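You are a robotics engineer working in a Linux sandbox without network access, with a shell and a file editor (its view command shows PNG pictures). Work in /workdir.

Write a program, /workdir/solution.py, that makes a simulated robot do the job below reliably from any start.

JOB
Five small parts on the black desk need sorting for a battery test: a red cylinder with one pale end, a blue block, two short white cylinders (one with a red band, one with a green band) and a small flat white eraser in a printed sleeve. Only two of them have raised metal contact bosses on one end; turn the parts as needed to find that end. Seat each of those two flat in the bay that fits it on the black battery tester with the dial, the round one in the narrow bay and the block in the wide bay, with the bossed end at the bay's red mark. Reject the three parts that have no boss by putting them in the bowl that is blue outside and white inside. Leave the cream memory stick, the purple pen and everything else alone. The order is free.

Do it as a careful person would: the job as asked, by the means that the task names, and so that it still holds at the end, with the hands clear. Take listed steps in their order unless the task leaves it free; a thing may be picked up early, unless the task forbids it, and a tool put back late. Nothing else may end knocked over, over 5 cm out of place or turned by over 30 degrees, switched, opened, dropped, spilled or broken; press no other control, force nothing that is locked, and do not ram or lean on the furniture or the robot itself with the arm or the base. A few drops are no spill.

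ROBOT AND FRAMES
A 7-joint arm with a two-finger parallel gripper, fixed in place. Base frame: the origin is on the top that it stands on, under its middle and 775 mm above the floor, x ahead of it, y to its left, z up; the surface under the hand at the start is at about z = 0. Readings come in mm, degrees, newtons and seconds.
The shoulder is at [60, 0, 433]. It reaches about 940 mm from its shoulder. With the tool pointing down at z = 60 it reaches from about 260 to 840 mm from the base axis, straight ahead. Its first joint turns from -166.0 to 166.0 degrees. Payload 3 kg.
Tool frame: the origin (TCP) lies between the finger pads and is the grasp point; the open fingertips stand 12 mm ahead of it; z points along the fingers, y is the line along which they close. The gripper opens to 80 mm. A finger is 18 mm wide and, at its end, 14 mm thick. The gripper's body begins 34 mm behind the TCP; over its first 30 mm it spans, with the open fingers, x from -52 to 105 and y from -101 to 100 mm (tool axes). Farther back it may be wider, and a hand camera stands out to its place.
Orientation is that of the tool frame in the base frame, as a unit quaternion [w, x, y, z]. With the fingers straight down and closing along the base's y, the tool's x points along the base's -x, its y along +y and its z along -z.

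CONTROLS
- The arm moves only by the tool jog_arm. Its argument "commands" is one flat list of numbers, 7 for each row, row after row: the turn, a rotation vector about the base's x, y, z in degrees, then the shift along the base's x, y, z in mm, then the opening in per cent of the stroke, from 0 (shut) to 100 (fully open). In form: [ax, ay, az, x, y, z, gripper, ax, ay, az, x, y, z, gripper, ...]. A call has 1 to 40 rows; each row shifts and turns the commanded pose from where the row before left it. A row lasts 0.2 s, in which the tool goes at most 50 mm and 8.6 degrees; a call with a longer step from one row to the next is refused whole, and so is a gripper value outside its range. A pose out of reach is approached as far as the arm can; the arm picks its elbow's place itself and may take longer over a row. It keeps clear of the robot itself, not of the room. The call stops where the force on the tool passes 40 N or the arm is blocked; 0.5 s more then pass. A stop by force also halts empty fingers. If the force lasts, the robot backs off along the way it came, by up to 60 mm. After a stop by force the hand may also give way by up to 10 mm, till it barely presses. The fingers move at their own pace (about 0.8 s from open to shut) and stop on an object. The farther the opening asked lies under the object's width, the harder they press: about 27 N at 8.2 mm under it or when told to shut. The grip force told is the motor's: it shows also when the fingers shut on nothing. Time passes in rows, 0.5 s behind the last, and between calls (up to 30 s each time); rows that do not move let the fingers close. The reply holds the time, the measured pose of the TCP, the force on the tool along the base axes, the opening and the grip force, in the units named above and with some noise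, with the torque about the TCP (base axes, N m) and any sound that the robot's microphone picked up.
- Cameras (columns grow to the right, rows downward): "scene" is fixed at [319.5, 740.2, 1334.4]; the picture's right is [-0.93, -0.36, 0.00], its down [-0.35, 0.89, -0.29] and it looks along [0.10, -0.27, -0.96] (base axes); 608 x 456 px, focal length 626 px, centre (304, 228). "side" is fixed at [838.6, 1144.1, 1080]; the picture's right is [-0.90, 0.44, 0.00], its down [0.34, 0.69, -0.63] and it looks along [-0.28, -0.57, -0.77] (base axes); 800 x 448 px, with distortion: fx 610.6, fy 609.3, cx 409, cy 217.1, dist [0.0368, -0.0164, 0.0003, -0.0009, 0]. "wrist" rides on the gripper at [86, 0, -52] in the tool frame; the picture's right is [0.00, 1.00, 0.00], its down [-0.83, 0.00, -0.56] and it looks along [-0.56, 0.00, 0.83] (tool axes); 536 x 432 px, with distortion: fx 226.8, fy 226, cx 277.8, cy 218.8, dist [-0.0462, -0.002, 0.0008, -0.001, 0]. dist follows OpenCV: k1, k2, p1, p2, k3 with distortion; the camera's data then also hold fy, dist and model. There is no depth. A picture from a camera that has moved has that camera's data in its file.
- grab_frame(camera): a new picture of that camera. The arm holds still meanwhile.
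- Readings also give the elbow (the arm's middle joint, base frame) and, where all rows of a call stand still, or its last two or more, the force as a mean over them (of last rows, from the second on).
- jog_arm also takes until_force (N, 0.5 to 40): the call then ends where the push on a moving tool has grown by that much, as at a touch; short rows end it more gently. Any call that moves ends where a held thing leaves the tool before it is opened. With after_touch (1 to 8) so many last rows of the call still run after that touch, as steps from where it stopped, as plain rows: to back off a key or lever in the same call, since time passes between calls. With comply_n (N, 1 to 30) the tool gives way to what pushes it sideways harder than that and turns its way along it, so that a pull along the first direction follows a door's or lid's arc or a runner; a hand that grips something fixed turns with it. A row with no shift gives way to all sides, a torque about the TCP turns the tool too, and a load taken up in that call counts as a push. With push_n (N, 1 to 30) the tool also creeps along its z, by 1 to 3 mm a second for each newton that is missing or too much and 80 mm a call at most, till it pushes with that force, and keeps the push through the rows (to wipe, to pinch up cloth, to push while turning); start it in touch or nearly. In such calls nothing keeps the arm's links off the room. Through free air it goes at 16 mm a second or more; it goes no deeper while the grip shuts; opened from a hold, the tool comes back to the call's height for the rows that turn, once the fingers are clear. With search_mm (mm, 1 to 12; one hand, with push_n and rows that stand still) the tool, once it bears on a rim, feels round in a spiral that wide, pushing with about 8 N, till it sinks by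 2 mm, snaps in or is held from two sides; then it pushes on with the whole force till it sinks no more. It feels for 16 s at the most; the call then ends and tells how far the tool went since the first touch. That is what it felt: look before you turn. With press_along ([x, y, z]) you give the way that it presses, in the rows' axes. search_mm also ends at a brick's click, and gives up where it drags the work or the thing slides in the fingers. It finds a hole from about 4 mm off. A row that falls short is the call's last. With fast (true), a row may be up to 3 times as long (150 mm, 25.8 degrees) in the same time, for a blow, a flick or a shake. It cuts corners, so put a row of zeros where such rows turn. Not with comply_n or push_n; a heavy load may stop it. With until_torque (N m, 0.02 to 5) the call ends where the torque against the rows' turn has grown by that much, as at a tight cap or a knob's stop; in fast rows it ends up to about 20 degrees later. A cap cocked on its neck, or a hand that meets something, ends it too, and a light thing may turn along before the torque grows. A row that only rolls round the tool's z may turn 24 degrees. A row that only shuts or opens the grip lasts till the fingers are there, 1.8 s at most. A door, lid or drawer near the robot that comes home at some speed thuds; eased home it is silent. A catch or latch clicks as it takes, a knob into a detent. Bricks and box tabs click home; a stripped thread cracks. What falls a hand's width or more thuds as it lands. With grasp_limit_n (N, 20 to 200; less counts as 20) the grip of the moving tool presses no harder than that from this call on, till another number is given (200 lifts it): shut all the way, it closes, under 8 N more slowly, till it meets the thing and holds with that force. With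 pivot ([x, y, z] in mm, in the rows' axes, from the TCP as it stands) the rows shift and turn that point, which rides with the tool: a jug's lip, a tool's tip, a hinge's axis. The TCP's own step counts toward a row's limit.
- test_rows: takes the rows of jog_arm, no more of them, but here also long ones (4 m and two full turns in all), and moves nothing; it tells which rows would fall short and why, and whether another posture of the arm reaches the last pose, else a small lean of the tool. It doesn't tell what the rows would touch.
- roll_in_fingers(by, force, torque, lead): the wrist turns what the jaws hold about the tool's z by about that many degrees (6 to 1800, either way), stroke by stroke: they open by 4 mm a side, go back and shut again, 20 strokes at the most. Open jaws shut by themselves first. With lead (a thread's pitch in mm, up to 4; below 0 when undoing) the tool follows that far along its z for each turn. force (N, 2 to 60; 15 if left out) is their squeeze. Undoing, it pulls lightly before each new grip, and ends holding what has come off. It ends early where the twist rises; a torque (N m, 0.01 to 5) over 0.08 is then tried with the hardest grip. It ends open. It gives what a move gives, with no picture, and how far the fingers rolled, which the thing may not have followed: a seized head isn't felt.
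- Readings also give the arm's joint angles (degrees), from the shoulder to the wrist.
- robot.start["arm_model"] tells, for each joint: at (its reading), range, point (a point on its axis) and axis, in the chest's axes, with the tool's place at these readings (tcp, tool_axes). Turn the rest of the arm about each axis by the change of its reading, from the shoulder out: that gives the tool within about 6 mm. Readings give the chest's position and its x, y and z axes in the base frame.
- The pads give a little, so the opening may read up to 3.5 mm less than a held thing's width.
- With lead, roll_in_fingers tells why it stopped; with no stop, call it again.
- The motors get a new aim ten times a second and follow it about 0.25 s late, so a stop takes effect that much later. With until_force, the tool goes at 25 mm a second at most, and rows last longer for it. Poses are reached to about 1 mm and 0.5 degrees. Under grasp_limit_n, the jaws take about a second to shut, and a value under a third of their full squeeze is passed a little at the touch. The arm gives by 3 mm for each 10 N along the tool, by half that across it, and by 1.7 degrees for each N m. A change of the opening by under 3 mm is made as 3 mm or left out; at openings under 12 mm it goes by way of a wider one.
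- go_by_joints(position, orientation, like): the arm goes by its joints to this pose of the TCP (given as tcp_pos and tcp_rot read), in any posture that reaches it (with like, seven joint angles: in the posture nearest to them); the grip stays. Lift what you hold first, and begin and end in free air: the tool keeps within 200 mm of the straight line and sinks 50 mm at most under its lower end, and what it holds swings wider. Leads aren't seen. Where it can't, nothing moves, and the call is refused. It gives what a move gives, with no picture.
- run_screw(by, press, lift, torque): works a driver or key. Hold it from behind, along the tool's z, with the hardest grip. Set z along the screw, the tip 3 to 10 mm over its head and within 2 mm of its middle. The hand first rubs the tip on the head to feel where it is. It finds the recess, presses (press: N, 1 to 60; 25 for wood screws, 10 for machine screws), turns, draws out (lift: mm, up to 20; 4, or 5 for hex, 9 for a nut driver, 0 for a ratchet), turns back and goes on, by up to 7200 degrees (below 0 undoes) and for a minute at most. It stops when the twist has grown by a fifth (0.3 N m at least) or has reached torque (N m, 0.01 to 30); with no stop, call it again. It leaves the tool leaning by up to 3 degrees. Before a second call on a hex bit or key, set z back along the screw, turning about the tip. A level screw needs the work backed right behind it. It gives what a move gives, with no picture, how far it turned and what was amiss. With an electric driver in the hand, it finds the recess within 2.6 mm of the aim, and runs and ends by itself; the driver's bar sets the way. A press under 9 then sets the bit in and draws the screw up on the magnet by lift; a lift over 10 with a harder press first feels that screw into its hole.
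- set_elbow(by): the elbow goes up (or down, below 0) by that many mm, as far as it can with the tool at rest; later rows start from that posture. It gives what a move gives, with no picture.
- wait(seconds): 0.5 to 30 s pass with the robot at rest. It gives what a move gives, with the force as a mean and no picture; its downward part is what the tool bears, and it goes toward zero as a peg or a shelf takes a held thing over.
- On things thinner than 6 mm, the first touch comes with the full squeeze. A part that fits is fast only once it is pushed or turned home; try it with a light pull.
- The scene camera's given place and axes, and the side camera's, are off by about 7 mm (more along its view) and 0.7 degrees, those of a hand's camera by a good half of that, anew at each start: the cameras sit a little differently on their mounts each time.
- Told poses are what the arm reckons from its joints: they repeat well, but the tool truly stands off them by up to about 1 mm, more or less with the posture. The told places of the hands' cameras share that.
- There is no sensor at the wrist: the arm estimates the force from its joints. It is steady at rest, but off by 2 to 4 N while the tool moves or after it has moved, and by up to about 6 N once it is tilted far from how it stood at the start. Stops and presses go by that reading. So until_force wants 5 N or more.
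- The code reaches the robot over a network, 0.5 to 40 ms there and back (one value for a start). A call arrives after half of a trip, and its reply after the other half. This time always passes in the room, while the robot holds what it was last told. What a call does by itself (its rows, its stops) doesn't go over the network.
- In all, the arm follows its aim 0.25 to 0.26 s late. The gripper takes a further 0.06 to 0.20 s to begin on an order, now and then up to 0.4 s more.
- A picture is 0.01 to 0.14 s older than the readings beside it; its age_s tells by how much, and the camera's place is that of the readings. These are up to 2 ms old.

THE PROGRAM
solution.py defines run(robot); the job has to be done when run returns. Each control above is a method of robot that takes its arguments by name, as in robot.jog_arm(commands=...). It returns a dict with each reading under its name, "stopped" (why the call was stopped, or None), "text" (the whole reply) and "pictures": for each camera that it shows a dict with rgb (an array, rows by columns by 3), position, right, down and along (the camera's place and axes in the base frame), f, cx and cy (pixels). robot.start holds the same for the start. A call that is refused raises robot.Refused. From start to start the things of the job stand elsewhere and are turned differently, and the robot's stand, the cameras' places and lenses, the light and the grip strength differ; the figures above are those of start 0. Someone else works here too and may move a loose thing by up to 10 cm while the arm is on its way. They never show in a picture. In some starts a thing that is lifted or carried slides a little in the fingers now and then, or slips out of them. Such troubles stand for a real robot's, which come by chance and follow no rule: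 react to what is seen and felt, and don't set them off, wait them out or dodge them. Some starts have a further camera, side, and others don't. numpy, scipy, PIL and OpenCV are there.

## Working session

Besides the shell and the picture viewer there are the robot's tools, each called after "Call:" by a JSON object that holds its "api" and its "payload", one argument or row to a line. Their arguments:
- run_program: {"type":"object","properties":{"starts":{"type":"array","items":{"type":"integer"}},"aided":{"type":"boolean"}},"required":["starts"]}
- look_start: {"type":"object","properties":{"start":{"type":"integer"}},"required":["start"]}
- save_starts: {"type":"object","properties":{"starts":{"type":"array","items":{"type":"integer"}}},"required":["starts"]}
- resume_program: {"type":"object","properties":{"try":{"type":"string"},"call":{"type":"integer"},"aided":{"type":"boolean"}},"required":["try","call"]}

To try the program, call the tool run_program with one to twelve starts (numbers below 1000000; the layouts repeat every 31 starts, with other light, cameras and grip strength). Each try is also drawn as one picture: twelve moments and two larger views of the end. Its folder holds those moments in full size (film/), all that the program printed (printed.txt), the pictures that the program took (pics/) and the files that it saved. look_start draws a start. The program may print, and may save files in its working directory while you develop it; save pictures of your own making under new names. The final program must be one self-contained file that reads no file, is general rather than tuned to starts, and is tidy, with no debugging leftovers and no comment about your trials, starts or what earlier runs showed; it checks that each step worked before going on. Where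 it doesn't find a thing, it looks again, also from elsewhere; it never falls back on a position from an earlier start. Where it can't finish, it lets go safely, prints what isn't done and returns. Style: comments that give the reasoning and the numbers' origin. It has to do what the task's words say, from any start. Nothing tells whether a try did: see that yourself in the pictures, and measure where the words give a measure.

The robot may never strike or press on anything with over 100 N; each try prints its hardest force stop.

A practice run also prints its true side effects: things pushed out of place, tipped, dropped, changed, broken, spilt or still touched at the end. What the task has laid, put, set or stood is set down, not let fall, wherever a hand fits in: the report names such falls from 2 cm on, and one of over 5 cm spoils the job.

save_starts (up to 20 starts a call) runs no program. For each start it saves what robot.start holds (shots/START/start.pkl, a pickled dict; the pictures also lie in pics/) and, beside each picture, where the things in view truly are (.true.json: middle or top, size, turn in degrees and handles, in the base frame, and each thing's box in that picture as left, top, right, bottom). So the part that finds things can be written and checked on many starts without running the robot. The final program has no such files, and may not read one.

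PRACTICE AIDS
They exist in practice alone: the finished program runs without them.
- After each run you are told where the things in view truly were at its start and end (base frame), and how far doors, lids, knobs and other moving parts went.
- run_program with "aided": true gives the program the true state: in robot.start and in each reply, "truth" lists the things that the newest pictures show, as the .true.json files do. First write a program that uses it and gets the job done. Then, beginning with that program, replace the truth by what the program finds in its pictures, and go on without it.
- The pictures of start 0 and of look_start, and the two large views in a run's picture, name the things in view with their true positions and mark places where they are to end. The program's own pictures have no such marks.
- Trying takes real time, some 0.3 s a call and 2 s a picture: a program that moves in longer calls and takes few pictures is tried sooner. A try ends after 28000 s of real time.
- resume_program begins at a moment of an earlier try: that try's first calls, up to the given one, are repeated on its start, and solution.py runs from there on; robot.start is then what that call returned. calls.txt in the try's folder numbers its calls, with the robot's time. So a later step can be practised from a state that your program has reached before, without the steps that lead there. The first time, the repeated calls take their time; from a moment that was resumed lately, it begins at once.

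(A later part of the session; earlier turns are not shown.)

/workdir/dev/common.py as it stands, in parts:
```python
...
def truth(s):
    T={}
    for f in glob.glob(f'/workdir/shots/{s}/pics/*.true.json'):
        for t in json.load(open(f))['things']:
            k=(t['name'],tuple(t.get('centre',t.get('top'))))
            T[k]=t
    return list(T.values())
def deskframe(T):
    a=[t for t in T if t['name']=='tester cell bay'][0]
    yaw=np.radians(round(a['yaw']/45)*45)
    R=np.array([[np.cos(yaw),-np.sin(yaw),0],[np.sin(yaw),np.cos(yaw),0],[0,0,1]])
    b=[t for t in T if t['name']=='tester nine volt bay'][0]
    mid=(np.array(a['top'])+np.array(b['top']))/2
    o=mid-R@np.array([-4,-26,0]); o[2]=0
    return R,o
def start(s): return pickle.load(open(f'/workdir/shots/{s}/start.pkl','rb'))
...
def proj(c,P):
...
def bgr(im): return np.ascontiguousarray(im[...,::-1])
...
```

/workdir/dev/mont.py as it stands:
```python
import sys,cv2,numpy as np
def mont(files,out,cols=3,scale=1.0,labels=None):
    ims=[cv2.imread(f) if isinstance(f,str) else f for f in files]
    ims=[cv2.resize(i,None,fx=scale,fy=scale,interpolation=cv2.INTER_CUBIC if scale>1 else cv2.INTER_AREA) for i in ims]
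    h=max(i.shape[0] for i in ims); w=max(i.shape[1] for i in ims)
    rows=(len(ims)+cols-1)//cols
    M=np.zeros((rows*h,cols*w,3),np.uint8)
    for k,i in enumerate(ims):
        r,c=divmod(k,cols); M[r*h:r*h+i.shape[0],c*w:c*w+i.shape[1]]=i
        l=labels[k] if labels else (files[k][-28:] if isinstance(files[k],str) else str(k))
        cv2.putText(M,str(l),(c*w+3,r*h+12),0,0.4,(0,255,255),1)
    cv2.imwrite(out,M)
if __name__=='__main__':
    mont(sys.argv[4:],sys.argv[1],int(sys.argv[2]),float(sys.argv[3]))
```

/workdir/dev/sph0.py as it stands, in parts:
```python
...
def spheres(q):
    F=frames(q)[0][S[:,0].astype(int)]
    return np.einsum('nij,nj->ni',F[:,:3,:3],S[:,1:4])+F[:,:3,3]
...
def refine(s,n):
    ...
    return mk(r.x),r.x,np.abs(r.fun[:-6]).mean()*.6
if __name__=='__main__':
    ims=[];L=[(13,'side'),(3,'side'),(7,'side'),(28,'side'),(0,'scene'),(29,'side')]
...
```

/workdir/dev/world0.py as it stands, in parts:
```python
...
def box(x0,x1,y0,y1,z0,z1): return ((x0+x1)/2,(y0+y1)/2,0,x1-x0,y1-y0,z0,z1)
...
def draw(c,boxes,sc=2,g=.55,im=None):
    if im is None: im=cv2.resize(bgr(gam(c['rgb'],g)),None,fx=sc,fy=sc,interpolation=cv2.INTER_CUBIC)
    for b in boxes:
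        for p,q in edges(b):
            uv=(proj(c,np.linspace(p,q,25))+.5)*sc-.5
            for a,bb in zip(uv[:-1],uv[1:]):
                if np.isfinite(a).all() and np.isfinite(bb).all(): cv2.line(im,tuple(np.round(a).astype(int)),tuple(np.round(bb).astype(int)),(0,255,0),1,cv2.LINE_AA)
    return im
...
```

View /tmp/a.png

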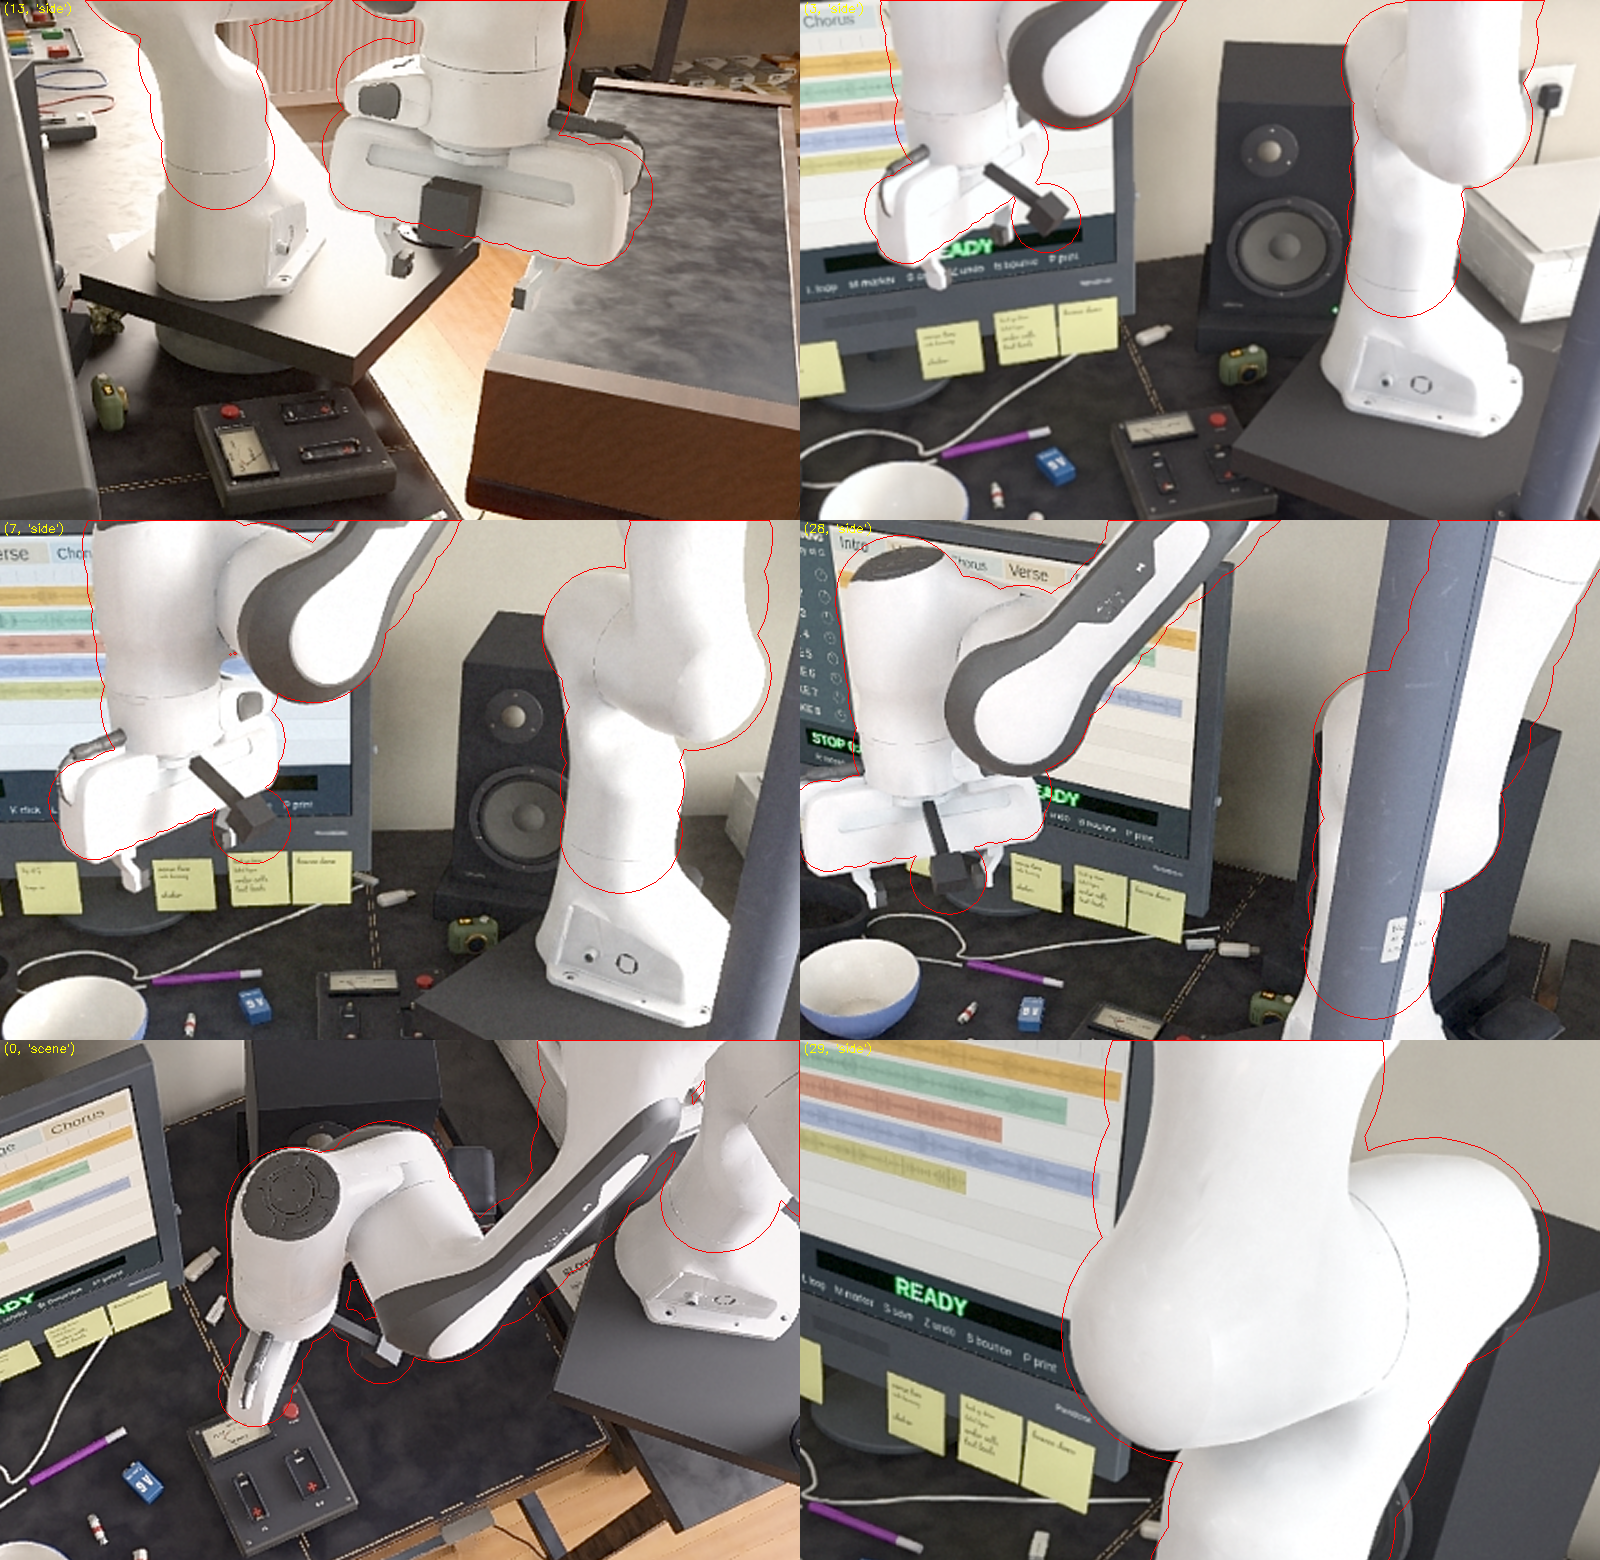

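```bash
cd /workdir/dev; cat >> common.py <<'E'
def runpic(run,name):
    d=[f for f in glob.glob(f'/workdir/runs/{run}*')][0]
    c=json.load(open(f'{d}/pics/{name}.json')); c={k:(np.array(v) if isinstance(v,list) else v) for k,v in c.items()}
    c['rgb']=bgr(cv2.imread(f'{d}/pics/{name}.png')); return c
E
cat > o2.py <<'E'
from sph0 import *
P=[box(-185,165,-125,220,75,100)]
ims=[]
def crop(c,p,boxes,sc=4,w=400,h=300):
    im=draw(c,boxes,sc); u,v=proj(c,p)[0]*sc; x0=int(np.clip(u-w/2,0,im.shape[1]-w)); y0=int(np.clip(v-h/2,0,im.shape[0]-h))
    return im[y0:y0+h,x0:x0+w].copy()
L=[(13,'side'),(8,'side'),(7,'side'),(20,'side'),(5,'scene'),(3,'scene'),(14,'side'),(14,'scene'),(29,'side'),(1,'side')]
for s,n in L: ims.append(crop(refine(s,n)[0],[165,220 if s not in(29,1) else -125,90],P))
for n in ('007','009'): ims.append(crop(runpic('003',n+'_wrist'),[165,220,90],P,2))
mont(ims,'/tmp/a.png',4,1,L+[7,9])
E
python3 o2.py
```

```text
(no output)
```

View /tmp/a.png

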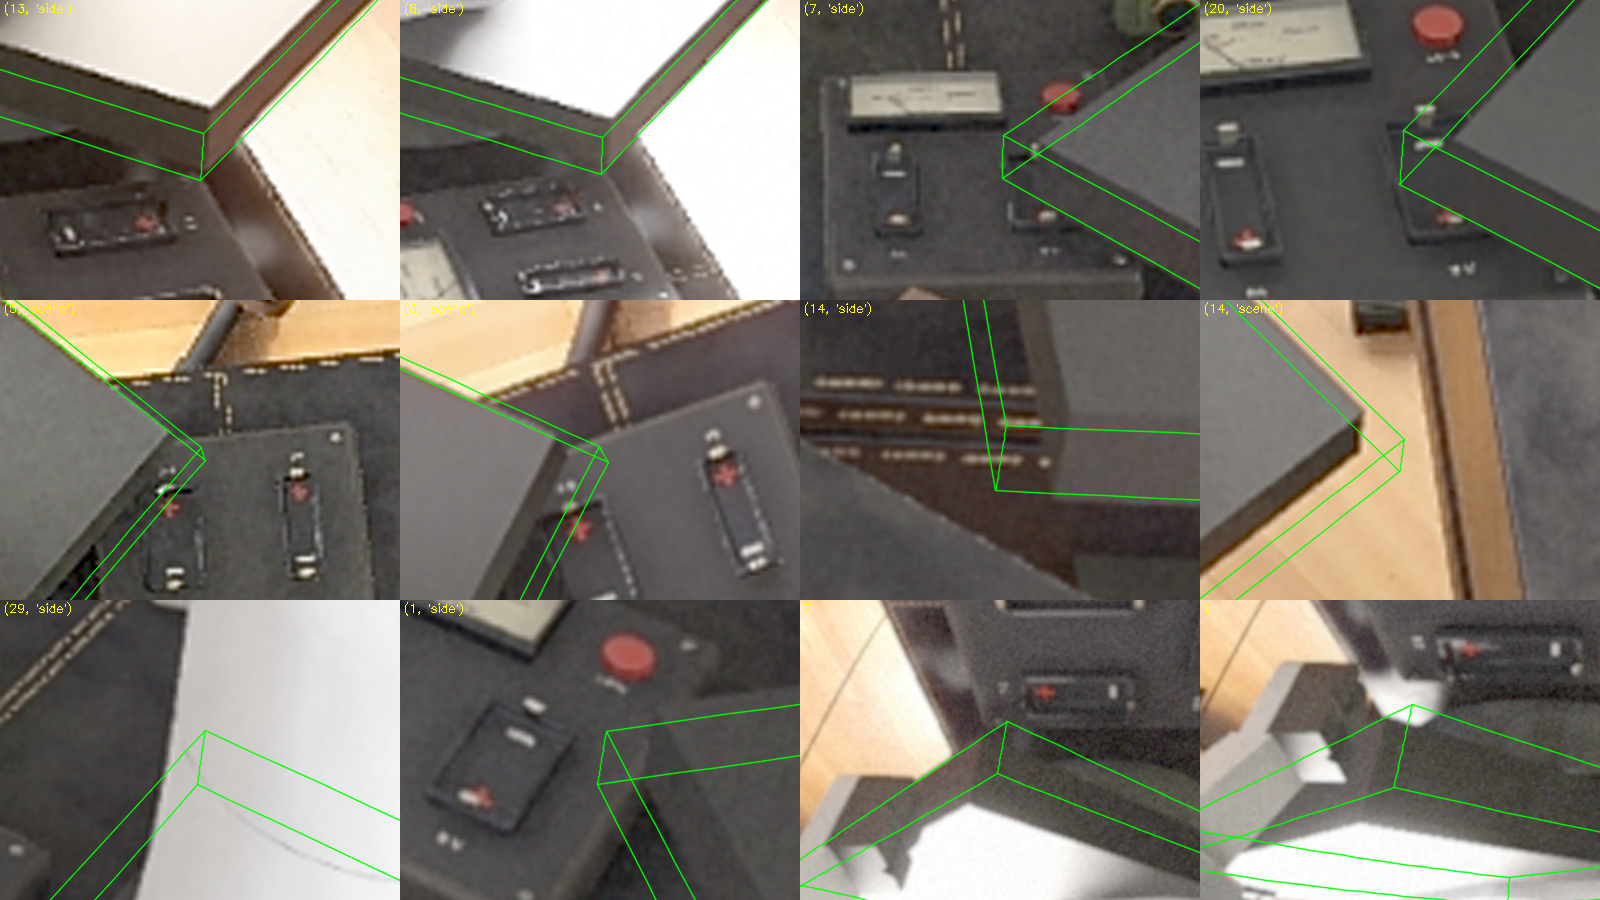

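```bash
cd /workdir/dev; cat > o3.py <<'E'
from sph0 import *
def uv(c,p,px,sc,w=400,h=300):
    u,v=proj(c,p)[0]*sc; H,W=np.array(c['rgb'].shape[:2])*sc; x0=int(np.clip(u-w/2,0,W-w)); y0=int(np.clip(v-h/2,0,H-h))
    return c,(np.array(px)+[x0,y0]+.5)/sc-.5
p=[165,220,90]
O=[((13,'side'),(211,108),(208,165)),((8,'side'),(212,119),(210,165)),((7,'side'),(237,147),None),((20,'side'),(256,143),(250,205)),((5,'scene'),(168,131),None),((3,'scene'),(157,128),None),((14,'side'),(268,120),(258,200)),((14,'scene'),(162,115),(159,150))]
C={k:refine(*k)[0] for k,_,_ in O}
print(tri([uv(C[k],p,a,4) for k,a,b in O]+[uv(runpic('003','007_wrist'),p,(169,204),2),uv(runpic('003','009_wrist'),p,(162,222),2)]))
print(tri([uv(C[k],p,b,4) for k,a,b in O if b]))
P=[box(-190,150,-105,210,70,100),box(-190,-130,150,210,100,900)]
L=[(13,'side'),(14,'scene'),(2,'scene'),(5,'scene'),(3,'side'),(6,'side')]
ims=[]
for s,n in L:
    c=refine(s,n)[0]; im=draw(c,P,2); u,v=proj(c,[0,50,100])[0]*2; x0=int(np.clip(u-300,0,im.shape[1]-600)); y0=int(np.clip(v-250,0,im.shape[0]-500)); ims.append(im[y0:y0+500,x0:x0+600])
mont(ims,'/tmp/a.png',3,1,L)
E
python3 o3.py
```

```text
(array([146.5251678 , 217.10317139, 103.14526336]), [array([ 1.5, -0.5]), array([ 0.1, -0.7]), array([ 0.2, -0.9]), array([ 0.2, -0.1]), array([ 0.3, -0.8]), array([-0. ,  1.2]), array([ 1.9, -2.1]), array([ 1.7, -1.4]), array([ 3.7, -3.6]), array([ 3.7, -6.3])])
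(array([146.62722291, 216.16774246,  70.79068406]), [array([0.6, 0.5]), array([-0.3, -0.5]), array([0.4, 1.2]), array([ 0.4, -1.7]), array([0.9, 0.8])])
```

View /tmp/a.png

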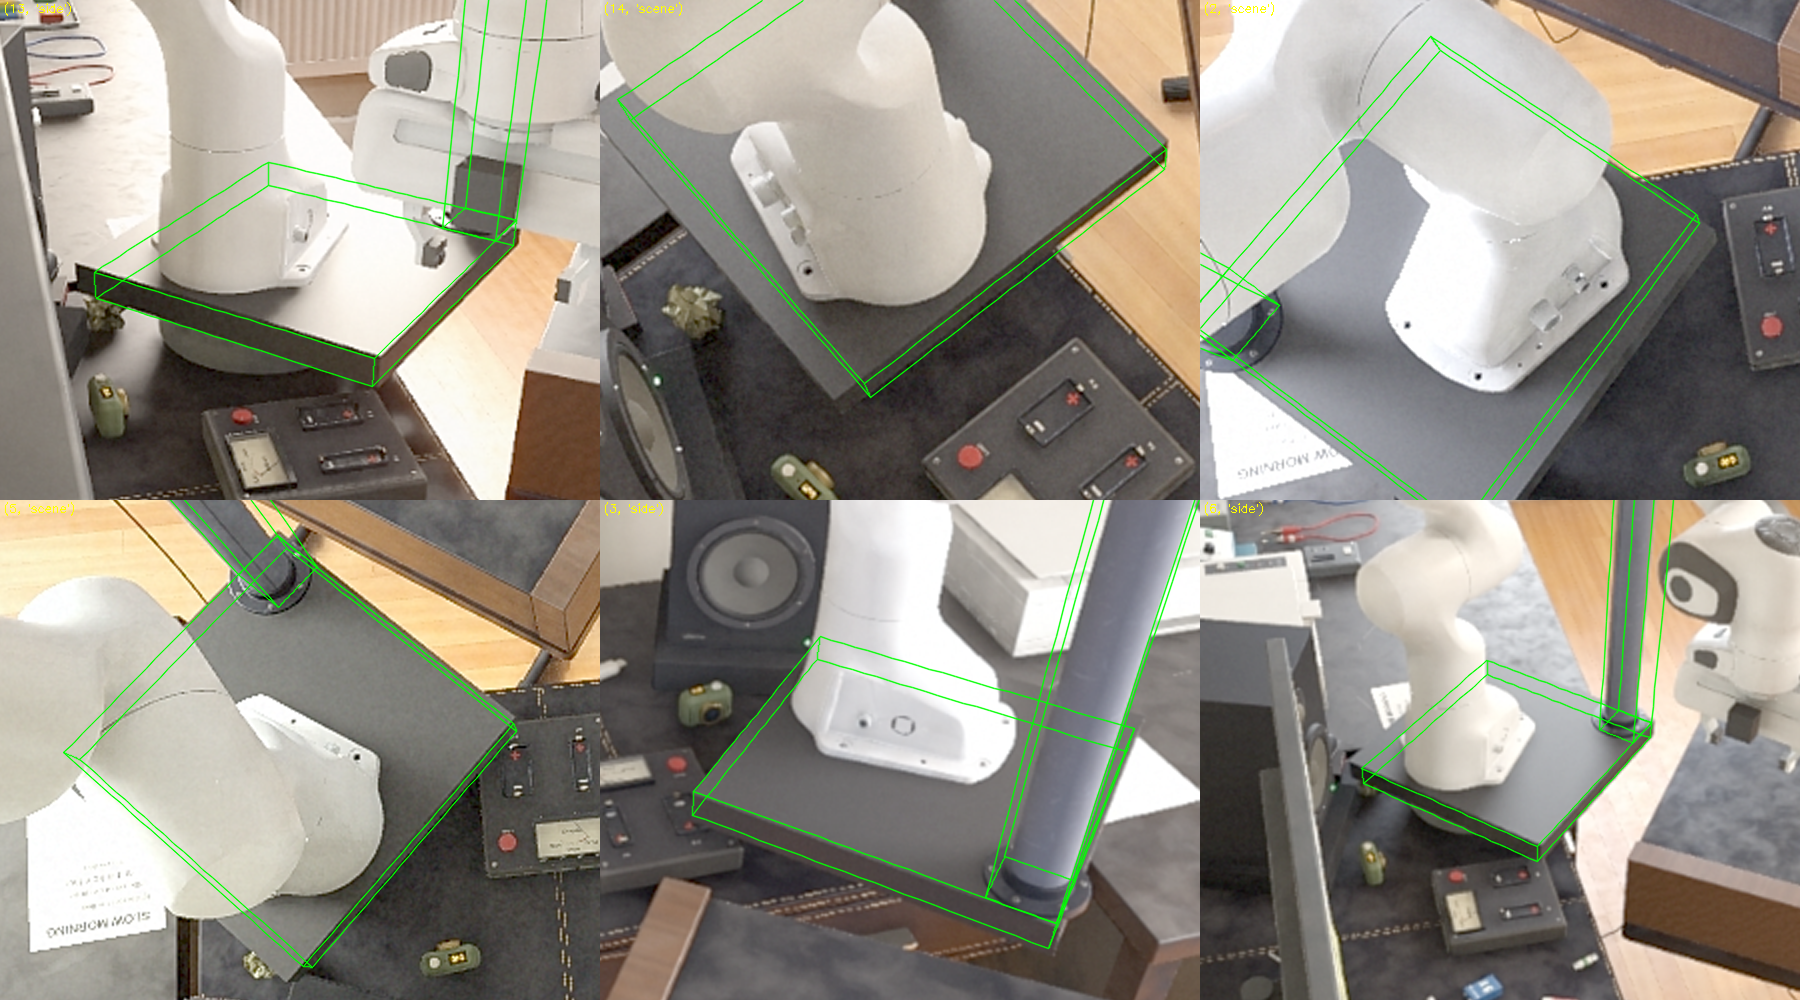

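```bash
mkdir -p /workdir/src; cd /workdir/src; cat > 10_geometry.py <<'E'
import itertools

import cv2
import numpy as np
from scipy.optimize import least_squares
from scipy.spatial.transform import Rotation


# ======================================================================================
# Geometry. Lengths are mm, angles degrees; a pose is a 4 x 4 matrix in the base frame.
# ======================================================================================

def pose(at=(0, 0, 0), **turns):
    """The pose at `at`, turned about its own axes in the order given (z=, y=, x=)."""
    T = np.eye(4)
    T[:len(at), 3] = at
    for axis, angle in turns.items():
        T[:3, :3] = T[:3, :3] @ Rotation.from_euler(axis, angle, degrees=True).as_matrix()
    return T


def apply(T, points):
    return np.asarray(points, float) @ T[:3, :3].T + T[:3, 3]


def heading(T):
    return np.degrees(np.arctan2(T[1, 0], T[0, 0]))


def unit(v):
    return v / np.maximum(np.linalg.norm(v, axis=-1, keepdims=True), 1e-9)


def hand_down(at, yaw, pitch=0.0, roll=0.0):
    """Tool pose with the fingers down and the camera on the side `yaw`. A positive pitch
    leans the wrist away from the camera's side, a positive roll leans it to the tool's +y."""
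    return pose(at, z=yaw, x=180) @ pose(y=pitch, x=roll)


inv = np.linalg.inv
E
cat > 20_arm.py <<'E'
# ======================================================================================
# The arm: kinematics, and its body as spheres.
# ======================================================================================

# Link table (a, d, twist) of this 7-joint arm and the map from the joint readings to its
# angles. They agree with robot.start["arm_model"] and give the told TCP within 0.3 mm.
LINKS = [(0, 0, 0), (0, 0, -90), (0, 316, 90), (82.5, 0, 90), (-82.5, 384, -90), (0, 0, 90), (88, 0, 90)]
LINK_POSES = [pose((a, 0, 0), x=twist) @ pose((0, 0, d)) for a, d, twist in LINKS]
JOINT_SIGN = np.array([1, 1, 1, -1, 1, -1, 1])
JOINT_ZERO = np.array([0, 0, 0, 0, 0, 180, 45])
JOINT_LOW = np.array([-164, -99, -164, 6, -164, -33, -209.0])
JOINT_HIGH = np.array([164, 99, 164, 174, 164, 179, 119.0])
SHOULDER = pose((60, 0, 433))
TOOL = pose((0, 0, 207), z=135)
FINGERTIP = 12.0        # the fingertips stand this far ahead of the TCP


def link_frames(q):
    """For postures q (n x 7): the poses of the seven links and of the tool (n x 8 x 4 x 4)."""
    angle = np.radians(np.atleast_2d(q) * JOINT_SIGN + JOINT_ZERO)
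    turn = np.tile(np.eye(4), angle.shape + (1, 1))
    turn[..., 0, 0] = turn[..., 1, 1] = np.cos(angle)
    turn[..., 1, 0] = np.sin(angle)
    turn[..., 0, 1] = -turn[..., 1, 0]
    frames, T = [], SHOULDER
    for i, link in enumerate(LINK_POSES):
        T = T @ link @ turn[:, i]
        frames.append(T)
    return np.stack(frames + [T @ TOOL], 1)


def tool_pose(q):
    return link_frames(q)[0, -1]


def solve_postures(targets, seeds, rounds=40):
    """Damped least squares from each seed to its tool pose: (postures, which arrived).
    Like the robot's own control it takes the least joint motion, so from a seed nearby it
    also foretells where a straight jog leaves the elbow."""
    q = np.array(seeds, float)
    targets = np.broadcast_to(targets, (len(q), 4, 4))
    busy = np.arange(len(q))
    for _ in range(rounds):
        F = link_frames(q[busy])
        tool, goal = F[:, 7], targets[busy]
        turn = Rotation.from_matrix(goal[:, :3, :3] @ tool[:, :3, :3].transpose(0, 2, 1)).as_rotvec()
        error = np.c_[(goal[:, :3, 3] - tool[:, :3, 3]) / 300, turn]    # 300 mm count as a radian
        size = np.linalg.norm(error, axis=1)
        far = size > 3e-4
        busy, F, error, size = busy[far], F[far], error[far], size[far]
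        if not len(busy):
            break
        axes = F[:, :7, :3, 2] * JOINT_SIGN[:, None]
        J = np.concatenate([np.cross(axes, F[:, 7:, :3, 3] - F[:, :7, :3, 3]) / 300, axes], 2)
        damping = (1e-5 + 0.05 * size ** 2)[:, None, None] * np.eye(6)
        step = J @ np.linalg.solve(J.transpose(0, 2, 1) @ J + damping, error[..., None])
        q[busy] = np.clip(q[busy] + np.degrees(step[..., 0]), JOINT_LOW, JOINT_HIGH)
    arrived = np.ones(len(q), bool)
    arrived[busy] = False
    return q, arrived


def chain(link, start, end, count, radius, end_radius=None):
    radii = np.linspace(radius, end_radius or radius, count)
    return [(link, *p, r) for p, r in zip(np.linspace(start, end, count), radii)]


# Spheres (link, x, y, z, radius) fitted to the robot's outline in the cameras' pictures.
ARM_SPHERES = (
    chain(0, (0, 0, -190), (0, -20, -90), 3, 60) + chain(0, (0, -30, -30), (0, -75, 0), 2, 60)
    + chain(1, (0, 0, 30), (0, 0, 75), 2, 60) + chain(1, (0, -60, 45), (0, -190, 0), 4, 60)
    + chain(2, (0, 0, -110), (50, 30, -40), 3, 60) + chain(2, (82, 20, 0), (82, 58, 0), 2, 59)
    + chain(3, (0, 0, 20), (0, 0, 58), 2, 59) + chain(3, (-40, 40, 35), (-82, 110, 0), 3, 60)
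    + chain(4, (0, 0, -255), (0, 15, -205), 2, 58) + chain(4, (0, 45, -175), (0, 75, -125), 3, 52, 42)
    + chain(4, (0, 82, -100), (0, 85, -45), 3, 42, 45) + chain(4, (0, 55, 0), (0, 85, 0), 2, 52)
    + chain(5, (0, 0, -25), (0, 0, 15), 2, 50) + chain(5, (45, 12, 0), (45, 12, 0), 1, 50)
    + chain(5, (88, -35, 0), (88, 42, 0), 4, 50) + chain(6, (0, 0, 78), (0, 0, 78), 1, 52)
    + chain(6, (30, 45, 82), (48, 58, 82), 2, 26) + chain(6, (45, 30, 82), (58, 48, 82), 2, 26))
HAND_SPHERES = (
    chain(7, (0, -78, -74), (0, 78, -74), 7, 30) + chain(7, (0, 55, -105), (0, 92, -95), 3, 13)
    + chain(7, (-10, -91, -44), (-10, 91, -44), 14, 11) + chain(7, (10, -91, -44), (10, 91, -44), 14, 11)
    + chain(7, (35, 0, -100), (70, 0, -75), 3, 13) + chain(7, (92, 0, -60), (92, 0, -60), 1, 27))
# One finger; its y counts from the pad's face.
FINGER_SPHERES = (
    chain(7, (-4, 5, 7), (4, 5, 7), 2, 5) + chain(7, (-4, 9, 7), (4, 9, 7), 2, 5)
    + chain(7, (0, 7, -2), (0, 16, -28), 4, 9.5, 12))
SPHERES = np.array(ARM_SPHERES + HAND_SPHERES + 2 * FINGER_SPHERES)
SPHERE_LINK = SPHERES[:, 0].astype(int)
SPHERE_SIDE = np.repeat([0, 1, -1], [len(ARM_SPHERES + HAND_SPHERES)] + 2 * [len(FINGER_SPHERES)])
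# The tool's place is known better than the elbow's, so a gap at the hand or at a finger
# counts for more than the same gap at the arm.
SPHERE_WEIGHT = np.where(SPHERE_SIDE != 0, 4.0, np.where(SPHERE_LINK == 7, 2.0, 1.0))


def sphere_offsets(opening):
    offsets = SPHERES[:, 1:4].copy()
    finger = SPHERE_SIDE != 0
    offsets[finger, 1] = (offsets[finger, 1] + opening / 2) * SPHERE_SIDE[finger]
    return offsets


def sphere_centres(frames, opening):
    F = frames[:, SPHERE_LINK]
    return np.einsum('nsij,sj->nsi', F[..., :3, :3], sphere_offsets(opening)) + F[..., :3, 3]


def solid(T, x, y, z, grow=0.0, hollow=False):
    """An upright box over the ranges x, y, z of the level frame T. `grow` rounds it out
    sideways (a point grows into a cylinder); `hollow` leaves only that outer wall."""
    centre = apply(T, (np.mean(x), np.mean(y), np.mean(z)))
    return (*centre, T[0, 0], T[1, 0], np.ptp(x) / 2, np.ptp(y) / 2, np.ptp(z) / 2, grow, hollow)


def distances(points, solids):
    """Signed distance of every point (... x 3) to every solid (... x m)."""
    cx, cy, cz, cos, sin, hx, hy, hz, grow, hollow = np.asarray(solids, np.float32).T
    x, y, z = (points[..., i, None].astype(np.float32) for i in range(3))
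    x, y = x - cx, y - cy
    u, v = np.abs(x * cos + y * sin) - hx, np.abs(y * cos - x * sin) - hy
    level = np.hypot(np.maximum(u, 0), np.maximum(v, 0)) + np.minimum(np.maximum(u, v), 0) - grow
    level = np.where(hollow > 0, np.abs(level + 3) - 3, level)
    height = np.abs(z - cz) - hz
    return np.hypot(np.maximum(level, 0), np.maximum(height, 0)) + np.minimum(np.maximum(level, height), 0)


# The robot's own stand, measured in the pictures: plate, foot, the arm's base, camera post.
BASE = np.eye(4)
PLATE = solid(BASE, (-200, 150), (-125, 215), (70, 100))
STAND = [PLATE, solid(BASE, (0, 0), (0, 0), (0, 70), 105), solid(BASE, (-20, 60), (-15, 15), (100, 240), 78),
         solid(BASE, (-165, -165), (180, 180), (100, 1300), 35)]
E
cat > 30_plan.py <<'E'
# ======================================================================================
# Planning: postures and joint paths that keep clear of a list of solids.
# ======================================================================================

MOVING = np.flatnonzero(SPHERE_LINK >= 2)       # the first two links never leave the stand
NEAR_BASE = np.flatnonzero(SPHERE_LINK <= 1)
NEAR_HAND = np.flatnonzero(SPHERE_LINK >= 5)
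# About how far a degree of each joint carries the parts beyond it, in mm.
JOINT_REACH = np.array([9, 9, 6, 7, 4, 4, 2.0])


class Space:
    """The room as the arm meets it with one opening of the fingers."""

    def __init__(self, solids, opening, load=None):
        self.solids, self.opening = np.array(solids, np.float32), opening
        self.load = load        # (points in the tool frame, radius) of a held part

    def clearance(self, q):
        """The smallest weighted gap of each posture, to the room and to the arm itself."""
        q = np.atleast_2d(q)
        if len(q) > 200:
            return np.concatenate([self.clearance(q[i:i + 200]) for i in range(0, len(q), 200)])
        frames = link_frames(q)
        centres, radius = sphere_centres(frames, self.opening), SPHERES[:, 4]
        gaps = distances(centres[:, MOVING], self.solids).min(2) - radius[MOVING]
        least = (gaps * SPHERE_WEIGHT[MOVING]).min(1)
        a, b = centres[:, NEAR_HAND], centres[:, NEAR_BASE]
        square = (a * a).sum(2)[:, :, None] + (b * b).sum(2)[:, None] - 2 * a @ b.transpose(0, 2, 1)
        own = np.sqrt(np.maximum(square, 0)) - radius[NEAR_HAND, None] - radius[NEAR_BASE]
        least = np.minimum(least, own.min((1, 2)))
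        if self.load is not None:
            points = self.load[0] @ frames[:, 7, :3, :3].transpose(0, 2, 1) + frames[:, 7, None, :3, 3]
            least = np.minimum(least, 4 * (distances(points, self.solids).min((1, 2)) - self.load[1]))
        return least

    def hand_clearance(self, poses):
        """The same for the hand alone, at tool poses: a cheap first sieve."""
        hand = SPHERE_LINK == 7
        points = sphere_offsets(self.opening)[hand] @ poses[:, :3, :3].transpose(0, 2, 1) + poses[:, None, :3, 3]
        return ((distances(points, self.solids).min(2) - SPHERES[hand, 4]) * SPHERE_WEIGHT[hand]).min(1)


def travel(a, b):
    return np.linalg.norm((np.asarray(a) - b) * JOINT_REACH, axis=-1)


def between(a, b, spacing=14.0):
    return np.linspace(a, b, int(travel(a, b) / spacing) + 2)


def connect(space, start, goal, margin, rng, tries):
    """Two random trees grown towards each other (RRT-Connect); a list of postures or None."""
    def grow(tree, target, longest):
        nodes, parents = tree
        near = int(np.argmin(travel(np.array(nodes), target)))
        way = between(nodes[near], target)[1:]
        free = 0
        while free < min(len(way), longest):
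            ok = space.clearance(way[free:free + 12]) >= margin
            free += len(ok) if ok.all() else int(np.argmin(ok))
            if not ok.all():
                break
        if free:
            nodes.append(way[free - 1])
            parents.append(near)
        return free > 0, free == len(way)

    def branch(tree):
        path, i = [], len(tree[0]) - 1
        while i >= 0:
            path.append(tree[0][i])
            i = tree[1][i]
        return path

    trees = [([start], [-1]), ([goal], [-1])]
    for i in range(tries):
        this, other = trees[i % 2], trees[1 - i % 2]
        # Samples round the trees' own nodes find the way out of a narrow place sooner.
        around = this[0][rng.integers(len(this[0]))]
        spread = rng.choice([60, 150, 400]) / JOINT_REACH
        sample = np.clip(around + rng.normal(size=7) * spread, JOINT_LOW + 2, JOINT_HIGH - 2)
        if grow(this, sample, 24)[0] and grow(other, this[0][-1], 1000)[1]:
            return branch(trees[0])[::-1] + branch(trees[1])[1:]
    return None


def plan_path(space, start, goal, rng):
    """A short joint path with room to spare, as a list of postures, or None."""
    ends = space.clearance([start, goal]).min()
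    wanted = 30.0

    def cost(a, b):
        way = between(a, b)
        gaps = space.clearance(way)
        price = 1 + 12 * np.maximum(1 - gaps / wanted, 0) ** 2
        if space.load is not None:      # a part that slips should not fall far
            price += np.maximum(link_frames(way)[:, 7, 2, 3] - 110, 0) / 100
        return np.inf if gaps.min() < margin else 25 + travel(a, b) * price.mean()

    if space.clearance(between(start, goal)).min() >= min(wanted, ends - 0.5) and travel(start, goal) < 400:
        return [start, goal]
    for share, tries in ((1.0, 1500), (0.6, 3000), (0.35, 5000)):
        margin = min(20 * share, ends - 1)
        path = [start, goal] if np.isfinite(cost(start, goal)) else connect(space, start, goal, margin, rng, tries)
        if path:
            break
    else:
        return None
    # Random improvement: drop a corner, move one, or bend a straight piece.
    costs = [cost(a, b) for a, b in zip(path, path[1:])]
    for _ in range(150 + 40 * min(len(path), 12)):
        i = rng.integers(len(path) - 1)
        j = min(i + rng.integers(1, 4), len(path) - 1)
        if j > i + 1 and rng.random() < 0.3:
            piece = [path[i], path[j]]
        else:
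            middle = path[i + 1] + rng.random() * 0.5 * ((path[i] + path[j]) / 2 - path[i + 1])
            if j == i + 1:
                middle = path[i] + rng.uniform(0.1, 0.9) * (path[j] - path[i])
            middle = middle + rng.normal(size=7) * rng.choice([6, 20, 45]) / JOINT_REACH
            piece = [path[i], np.clip(middle, JOINT_LOW + 2, JOINT_HIGH - 2), path[j]]
        new = [cost(a, b) for a, b in zip(piece, piece[1:])]
        if sum(new) < sum(costs[i:j]):
            path[i:j + 1], costs[i:j] = piece, new
    return path
E
cd ../dev; cat > load.py <<'E'
import glob
def source(upto='99'):
    return '\n\n'.join(open(f).read() for f in sorted(glob.glob('/workdir/src/[0-9]*.py')) if f.split('/')[-1][:2]<=upto)
E
cat > t_feas.py <<'E'
from common import *
import load,time; exec(load.source('30'))
def furniture(D):
    return [solid(D,(-1000,1500),(-140,530),(-100,0)),solid(D,(-2000,2000),(525,700),(-100,2000)),
      solid(D,(-650,-8),(240,265),(80,520)),solid(D,(-635,-28),(236,242),(24,80)),solid(D,(-560,-100),(265,295),(130,470)),solid(D,(-330,-330),(320,320),(0,330),28),
      solid(D,(-330,-330),(310,310),(0,16),115),solid(D@pose((222,324,0),z=-20),(-93,93),(-110,105),(0,342)),solid(D@pose((217,308,0),z=-20),(-108,108),(-113,113),(0,44)),
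      solid(D@pose((120,166,0),z=6),(-30,30),(-16,16),(0,47)),solid(D@pose((33,287,0),z=20),(-27,27),(-9,9),(0,14)),solid(D,(-75,75),(-85,85),(0,46)),solid(D,(-330,-330),(-40,-40),(0,68),75),solid(D,(0,8),(245,259),(230,248))]
rng=np.random.default_rng(0)
if __name__=='__main__':
  for s in range(31):
    T=truth(s); R,o=deskframe(T); D=np.eye(4); D[:3,:3]=R; D[:3,3]=o
    e=[t for t in T if t['name']=='eraser'][0]; t0=time.time(); out=[]
    for turn,w in ((0,30),(90,52)):
        sp=Space(furniture(D)[1:]+STAND,w); spd=Space(furniture(D)[:1],w)
        P=[];L=[]
        for flip in (0,180):
            for pitch in range(-50,51,10):
                H=hand_down((*e['centre'][:2],1.5+9*abs(np.sin(np.radians(pitch)))),e['yaw']+turn+flip,pitch)@pose((0,0,-12)); P.append(H); L.append((turn+flip,pitch))
        P=np.array(P); ok=sp.hand_clearance(P)>0; P=P[ok]; L=np.array(L)[ok]
        if not len(P): continue
        n=120; tg=np.repeat(P,n,0); q,ok=solve_postures(tg,rng.uniform(JOINT_LOW,JOINT_HIGH,(len(tg),7)))
        c=np.full(len(q),-99.); c[ok]=sp.clearance(q[ok]); c=c.reshape(-1,n); 
        for lim in (20,50):
            m=np.abs(L[:,1])<=lim
            if m.any():
                k=np.argmax(c.max(1)-1000*~m); out.append(f'{L[k]}:{c[k].max():.0f}')
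    print(s,apply(inv(D),e['centre']).round(),round((e['yaw']-heading(D))%180),out,round(time.time()-t0,1))
E
python3 t_feas.py
```

```text
0 [ 26. 221.   4.] 36 [] 0.0
1 [-26. 165.   4.] 38 ['[270   0]:3', '[270   0]:3'] 0.1
2 [  6. 225.   4.] 51 [] 0.0
3 [-91. 332.   4.] 18 ['[ 90 -20]:-10', '[ 90 -30]:2'] 0.2
4 [-183.  342.    4.] 163 ['[270 -30]:-3'] 0.1
5 [-92. 327.   4.] 69 ['[  0 -10]:-15', '[  0 -30]:4'] 0.2
6 [-183.  339.    4.] 105 ['[  0 -20]:-36', '[  0 -30]:2'] 0.2
7 [ -7. 344.   4.] 144 ['[180 -20]:-15', '[180 -50]:14', '[ 90 -20]:14', '[ 90 -30]:14'] 0.4
8 [-145.  388.    4.] 136 ['[180  20]:2', '[180  20]:2', '[90 20]:5', '[90 20]:5'] 0.8
9 [-128.  185.    4.] 60 ['[180 -20]:5', '[180 -30]:22'] 0.1
10 [-47. 125.   4.] 107 ['[180  10]:21', '[180  10]:21'] 0.2
11 [ 45. 138.   4.] 105 ['[ 0 10]:4', '[ 0 10]:4', '[90 20]:7', '[90 20]:7'] 0.1
12 [-17. 286.   4.] 139 [] 0.0
13 [-161.  400.    4.] 114 ['[180 -10]:-2', '[180 -10]:-2', '[90 10]:8', '[90 30]:12'] 0.8
14 [ 30. 140.   4.] 23 ['[180  20]:3', '[180  20]:3', '[270  10]:4', '[270  10]:4'] 0.1
15 [-114.  -54.    4.] 15 ['[180  20]:61', '[180  20]:61'] 0.3
16 [ 48. 198.   4.] 52 [] 0.0
17 [-224.  199.    4.] 129 [] 0.0
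18 [-162.  308.    4.] 23 ['[270 -20]:-51', '[270 -40]:6'] 0.1
19 [-70. 319.   4.] 72 ['[  0 -10]:9', '[  0 -10]:9'] 0.2
20 [-119.  316.    4.] 36 ['[  0 -50]:3', '[ 90 -40]:1'] 0.1
21 [-326.   76.    4.] 60 ['[  0 -10]:33', '[  0 -10]:33', '[270  50]:11'] 0.3
22 [-295.   83.    4.] 70 ['[180 -10]:53', '[180 -10]:53'] 0.2
23 [-44. 202.   4.] 70 ['[180  50]:4'] 0.0
24 [-97. -27.   4.] 100 ['[90 20]:30', '[90 30]:41'] 0.3
25 [-46. 175.   4.] 35 ['[90  0]:-0', '[270  30]:5'] 0.1
26 [-170.  374.    4.] 54 ['[180 -20]:-12', '[180 -30]:-5', '[ 90 -10]:-13', '[270 -30]:2'] 0.7
27 [-85. 139.   4.] 104 ['[180  20]:27', '[180  20]:27', '[90 50]:12'] 0.3
28 [-19. 282.   4.] 31 ['[  0 -30]:-17', '[ 90 -50]:5'] 0.1
29 [-56. 197.   4.] 115 ['[ 0 50]:3'] 0.0
30 [-184.  350.    4.] 57 ['[180 -20]:-19', '[180 -30]:3', '[90 20]:-36', '[90 20]:-36'] 0.3
```

```bash
cd /workdir/dev; cat > devlib.py <<'E'
def furniture(D):
    return [solid(D,(-1000,1500),(-140,530),(-100,0)),solid(D,(-2000,2000),(525,700),(-100,2000)),
      solid(D,(-650,-8),(240,265),(80,520)),solid(D,(-635,-28),(236,242),(24,80)),solid(D,(-560,-100),(265,295),(130,470)),solid(D,(-330,-330),(320,320),(0,330),28),
      solid(D,(-330,-330),(310,310),(0,16),115),solid(D@pose((222,324,0),z=-20),(-93,93),(-110,105),(0,342)),solid(D@pose((217,308,0),z=-20),(-108,108),(-113,113),(0,44)),
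      solid(D@pose((120,166,0),z=6),(-30,30),(-16,16),(0,47)),solid(D@pose((33,287,0),z=20),(-27,27),(-9,9),(0,14)),solid(D,(-75,75),(-85,85),(0,46)),solid(D,(-330,-330),(-40,-40),(0,68),75),solid(D,(0,8),(245,259),(230,248)),
      solid(D@pose((-40,-150,0),z=-32),(0,1100),(-520,0),(-50,125))]
def deskpose(T):
    a=[t for t in T if t['name']=='tester cell bay'][0]; b=[t for t in T if t['name']=='tester nine volt bay'][0]
    D=pose(z=round(a['yaw']/45)*45); o=(np.array(a['top'])+np.array(b['top']))/2-apply(D,[-4,-26,0]); D[:2,3]=o[:2]; return D
class Bot:
    def __init__(s,robot):
        s.r=robot; s.g=100; s.note(robot.start); s.rng=np.random.default_rng(0)
    def note(s,r):
        s.last=r; s.q=np.array(r['joint angles']); s.T=pose(r['tcp_pos']); s.T[:3,:3]=Rotation.from_quat(np.roll(r['tcp_rot'],-1)).as_matrix()
    def jog(s,T,g=None,step=20,ang=5,**kw):
        if g is not None: s.g=g
        rv=np.degrees(Rotation.from_matrix(T[:3,:3]@s.T[:3,:3].T).as_rotvec()); d=T[:3,3]-s.T[:3,3]
        n=int(max(1,np.ceil(np.linalg.norm(d)/step),np.ceil(np.linalg.norm(rv)/ang)))
        q=s.q[None]
        for k in range(1,n+1):
            X=pose(s.T[:3,3]+d*k/n); X[:3,:3]=Rotation.from_rotvec(np.radians(rv)*k/n).as_matrix()@s.T[:3,:3]; q,_=solve_postures(X,q)
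        s.note(s.r.jog_arm(commands=[float(x) for x in [*(rv/n),*(d/n),s.g]*n],**kw))
        print('jog',T[:3,3].round(1),'->',s.last['tcp_pos'],'dq',(s.q-q[0]).round(1),s.last['wrist_force'],s.last['width'],s.last['stopped'],[l for l in s.last['text'].split('\n') if 'reach' in l or 'itself' in l])
    def joints(s,q):
        T=tool_pose(q); t0=s.last['clock']; d=travel(q,s.q)
        s.note(s.r.go_by_joints(position=T[:3,3].tolist(),orientation=np.roll(Rotation.from_matrix(T[:3,:3]).as_quat(),1).tolist(),like=q.tolist()))
        print('joints',q.round(),'err',(s.q-q).round(1),(s.T-T)[:3,3].round(1),'travel',round(d),'t',round(s.last['clock']-t0,1),s.last['stopped'])
    def goto(s,T,solids,w=80):
        sp=Space(solids,w); seeds=np.r_[[s.q],s.rng.uniform(JOINT_LOW,JOINT_HIGH,(500,7))]
        q,ok=solve_postures(T,seeds); q=q[ok]
        if not len(q): print('no IK'); return False
        c=sp.clearance(q); lim=np.minimum(q-JOINT_LOW,JOINT_HIGH-q).min(1)
        k=np.argmax(np.minimum(c,30)-travel(q,s.q)/200+np.minimum(lim,15))
        print('goal',q[k].round(),'clear',c[k].round())
        if c[k]<5: return False
        path=plan_path(sp,s.q,q[k],s.rng)
        if path is None: print('no path'); return False
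        for x in path[1:]: s.joints(x)
        return True
    def look(s,c='wrist'): return s.r.grab_frame(camera=c)
E
cat > mk.py <<'E'
import sys,load
open('/workdir/solution.py','w').write(load.source(sys.argv[1])+'\n'+'\n'.join(open(f).read() for f in sys.argv[2:]))
E
cat > e1.py <<'E'
def run(robot):
    b=Bot(robot); D=deskpose(robot.start['truth']); S=furniture(D)+STAND
    b.jog(b.T,g=0); 
    T=hand_down((135,200,135),45,-20)
    b.goto(T,S,0)
    print(robot.test_rows(commands=[0,0,0,0,0,-5,0]*8)['text'])
    b.jog(pose((0,0,-40))@T,step=3,until_force=6); print(b.last['text']); b.look(); b.look('side')
    b.jog(T)
    b.jog(b.T,g=100)
    for at,yaw,p in [((-20,400,420),0,10),((-150,400,600),0,-10),((-30,400,380),-20,30),((-60,380,560),-90,-20),((-150,-60,250),90,10),((-60,60,250),-60,0),((-100,-100,250),120,20)]:
        if b.goto(D@hand_down(at,yaw,p),S): b.look()
E
python3 mk.py 30 devlib.py e1.py
```

```text
(no output)
```

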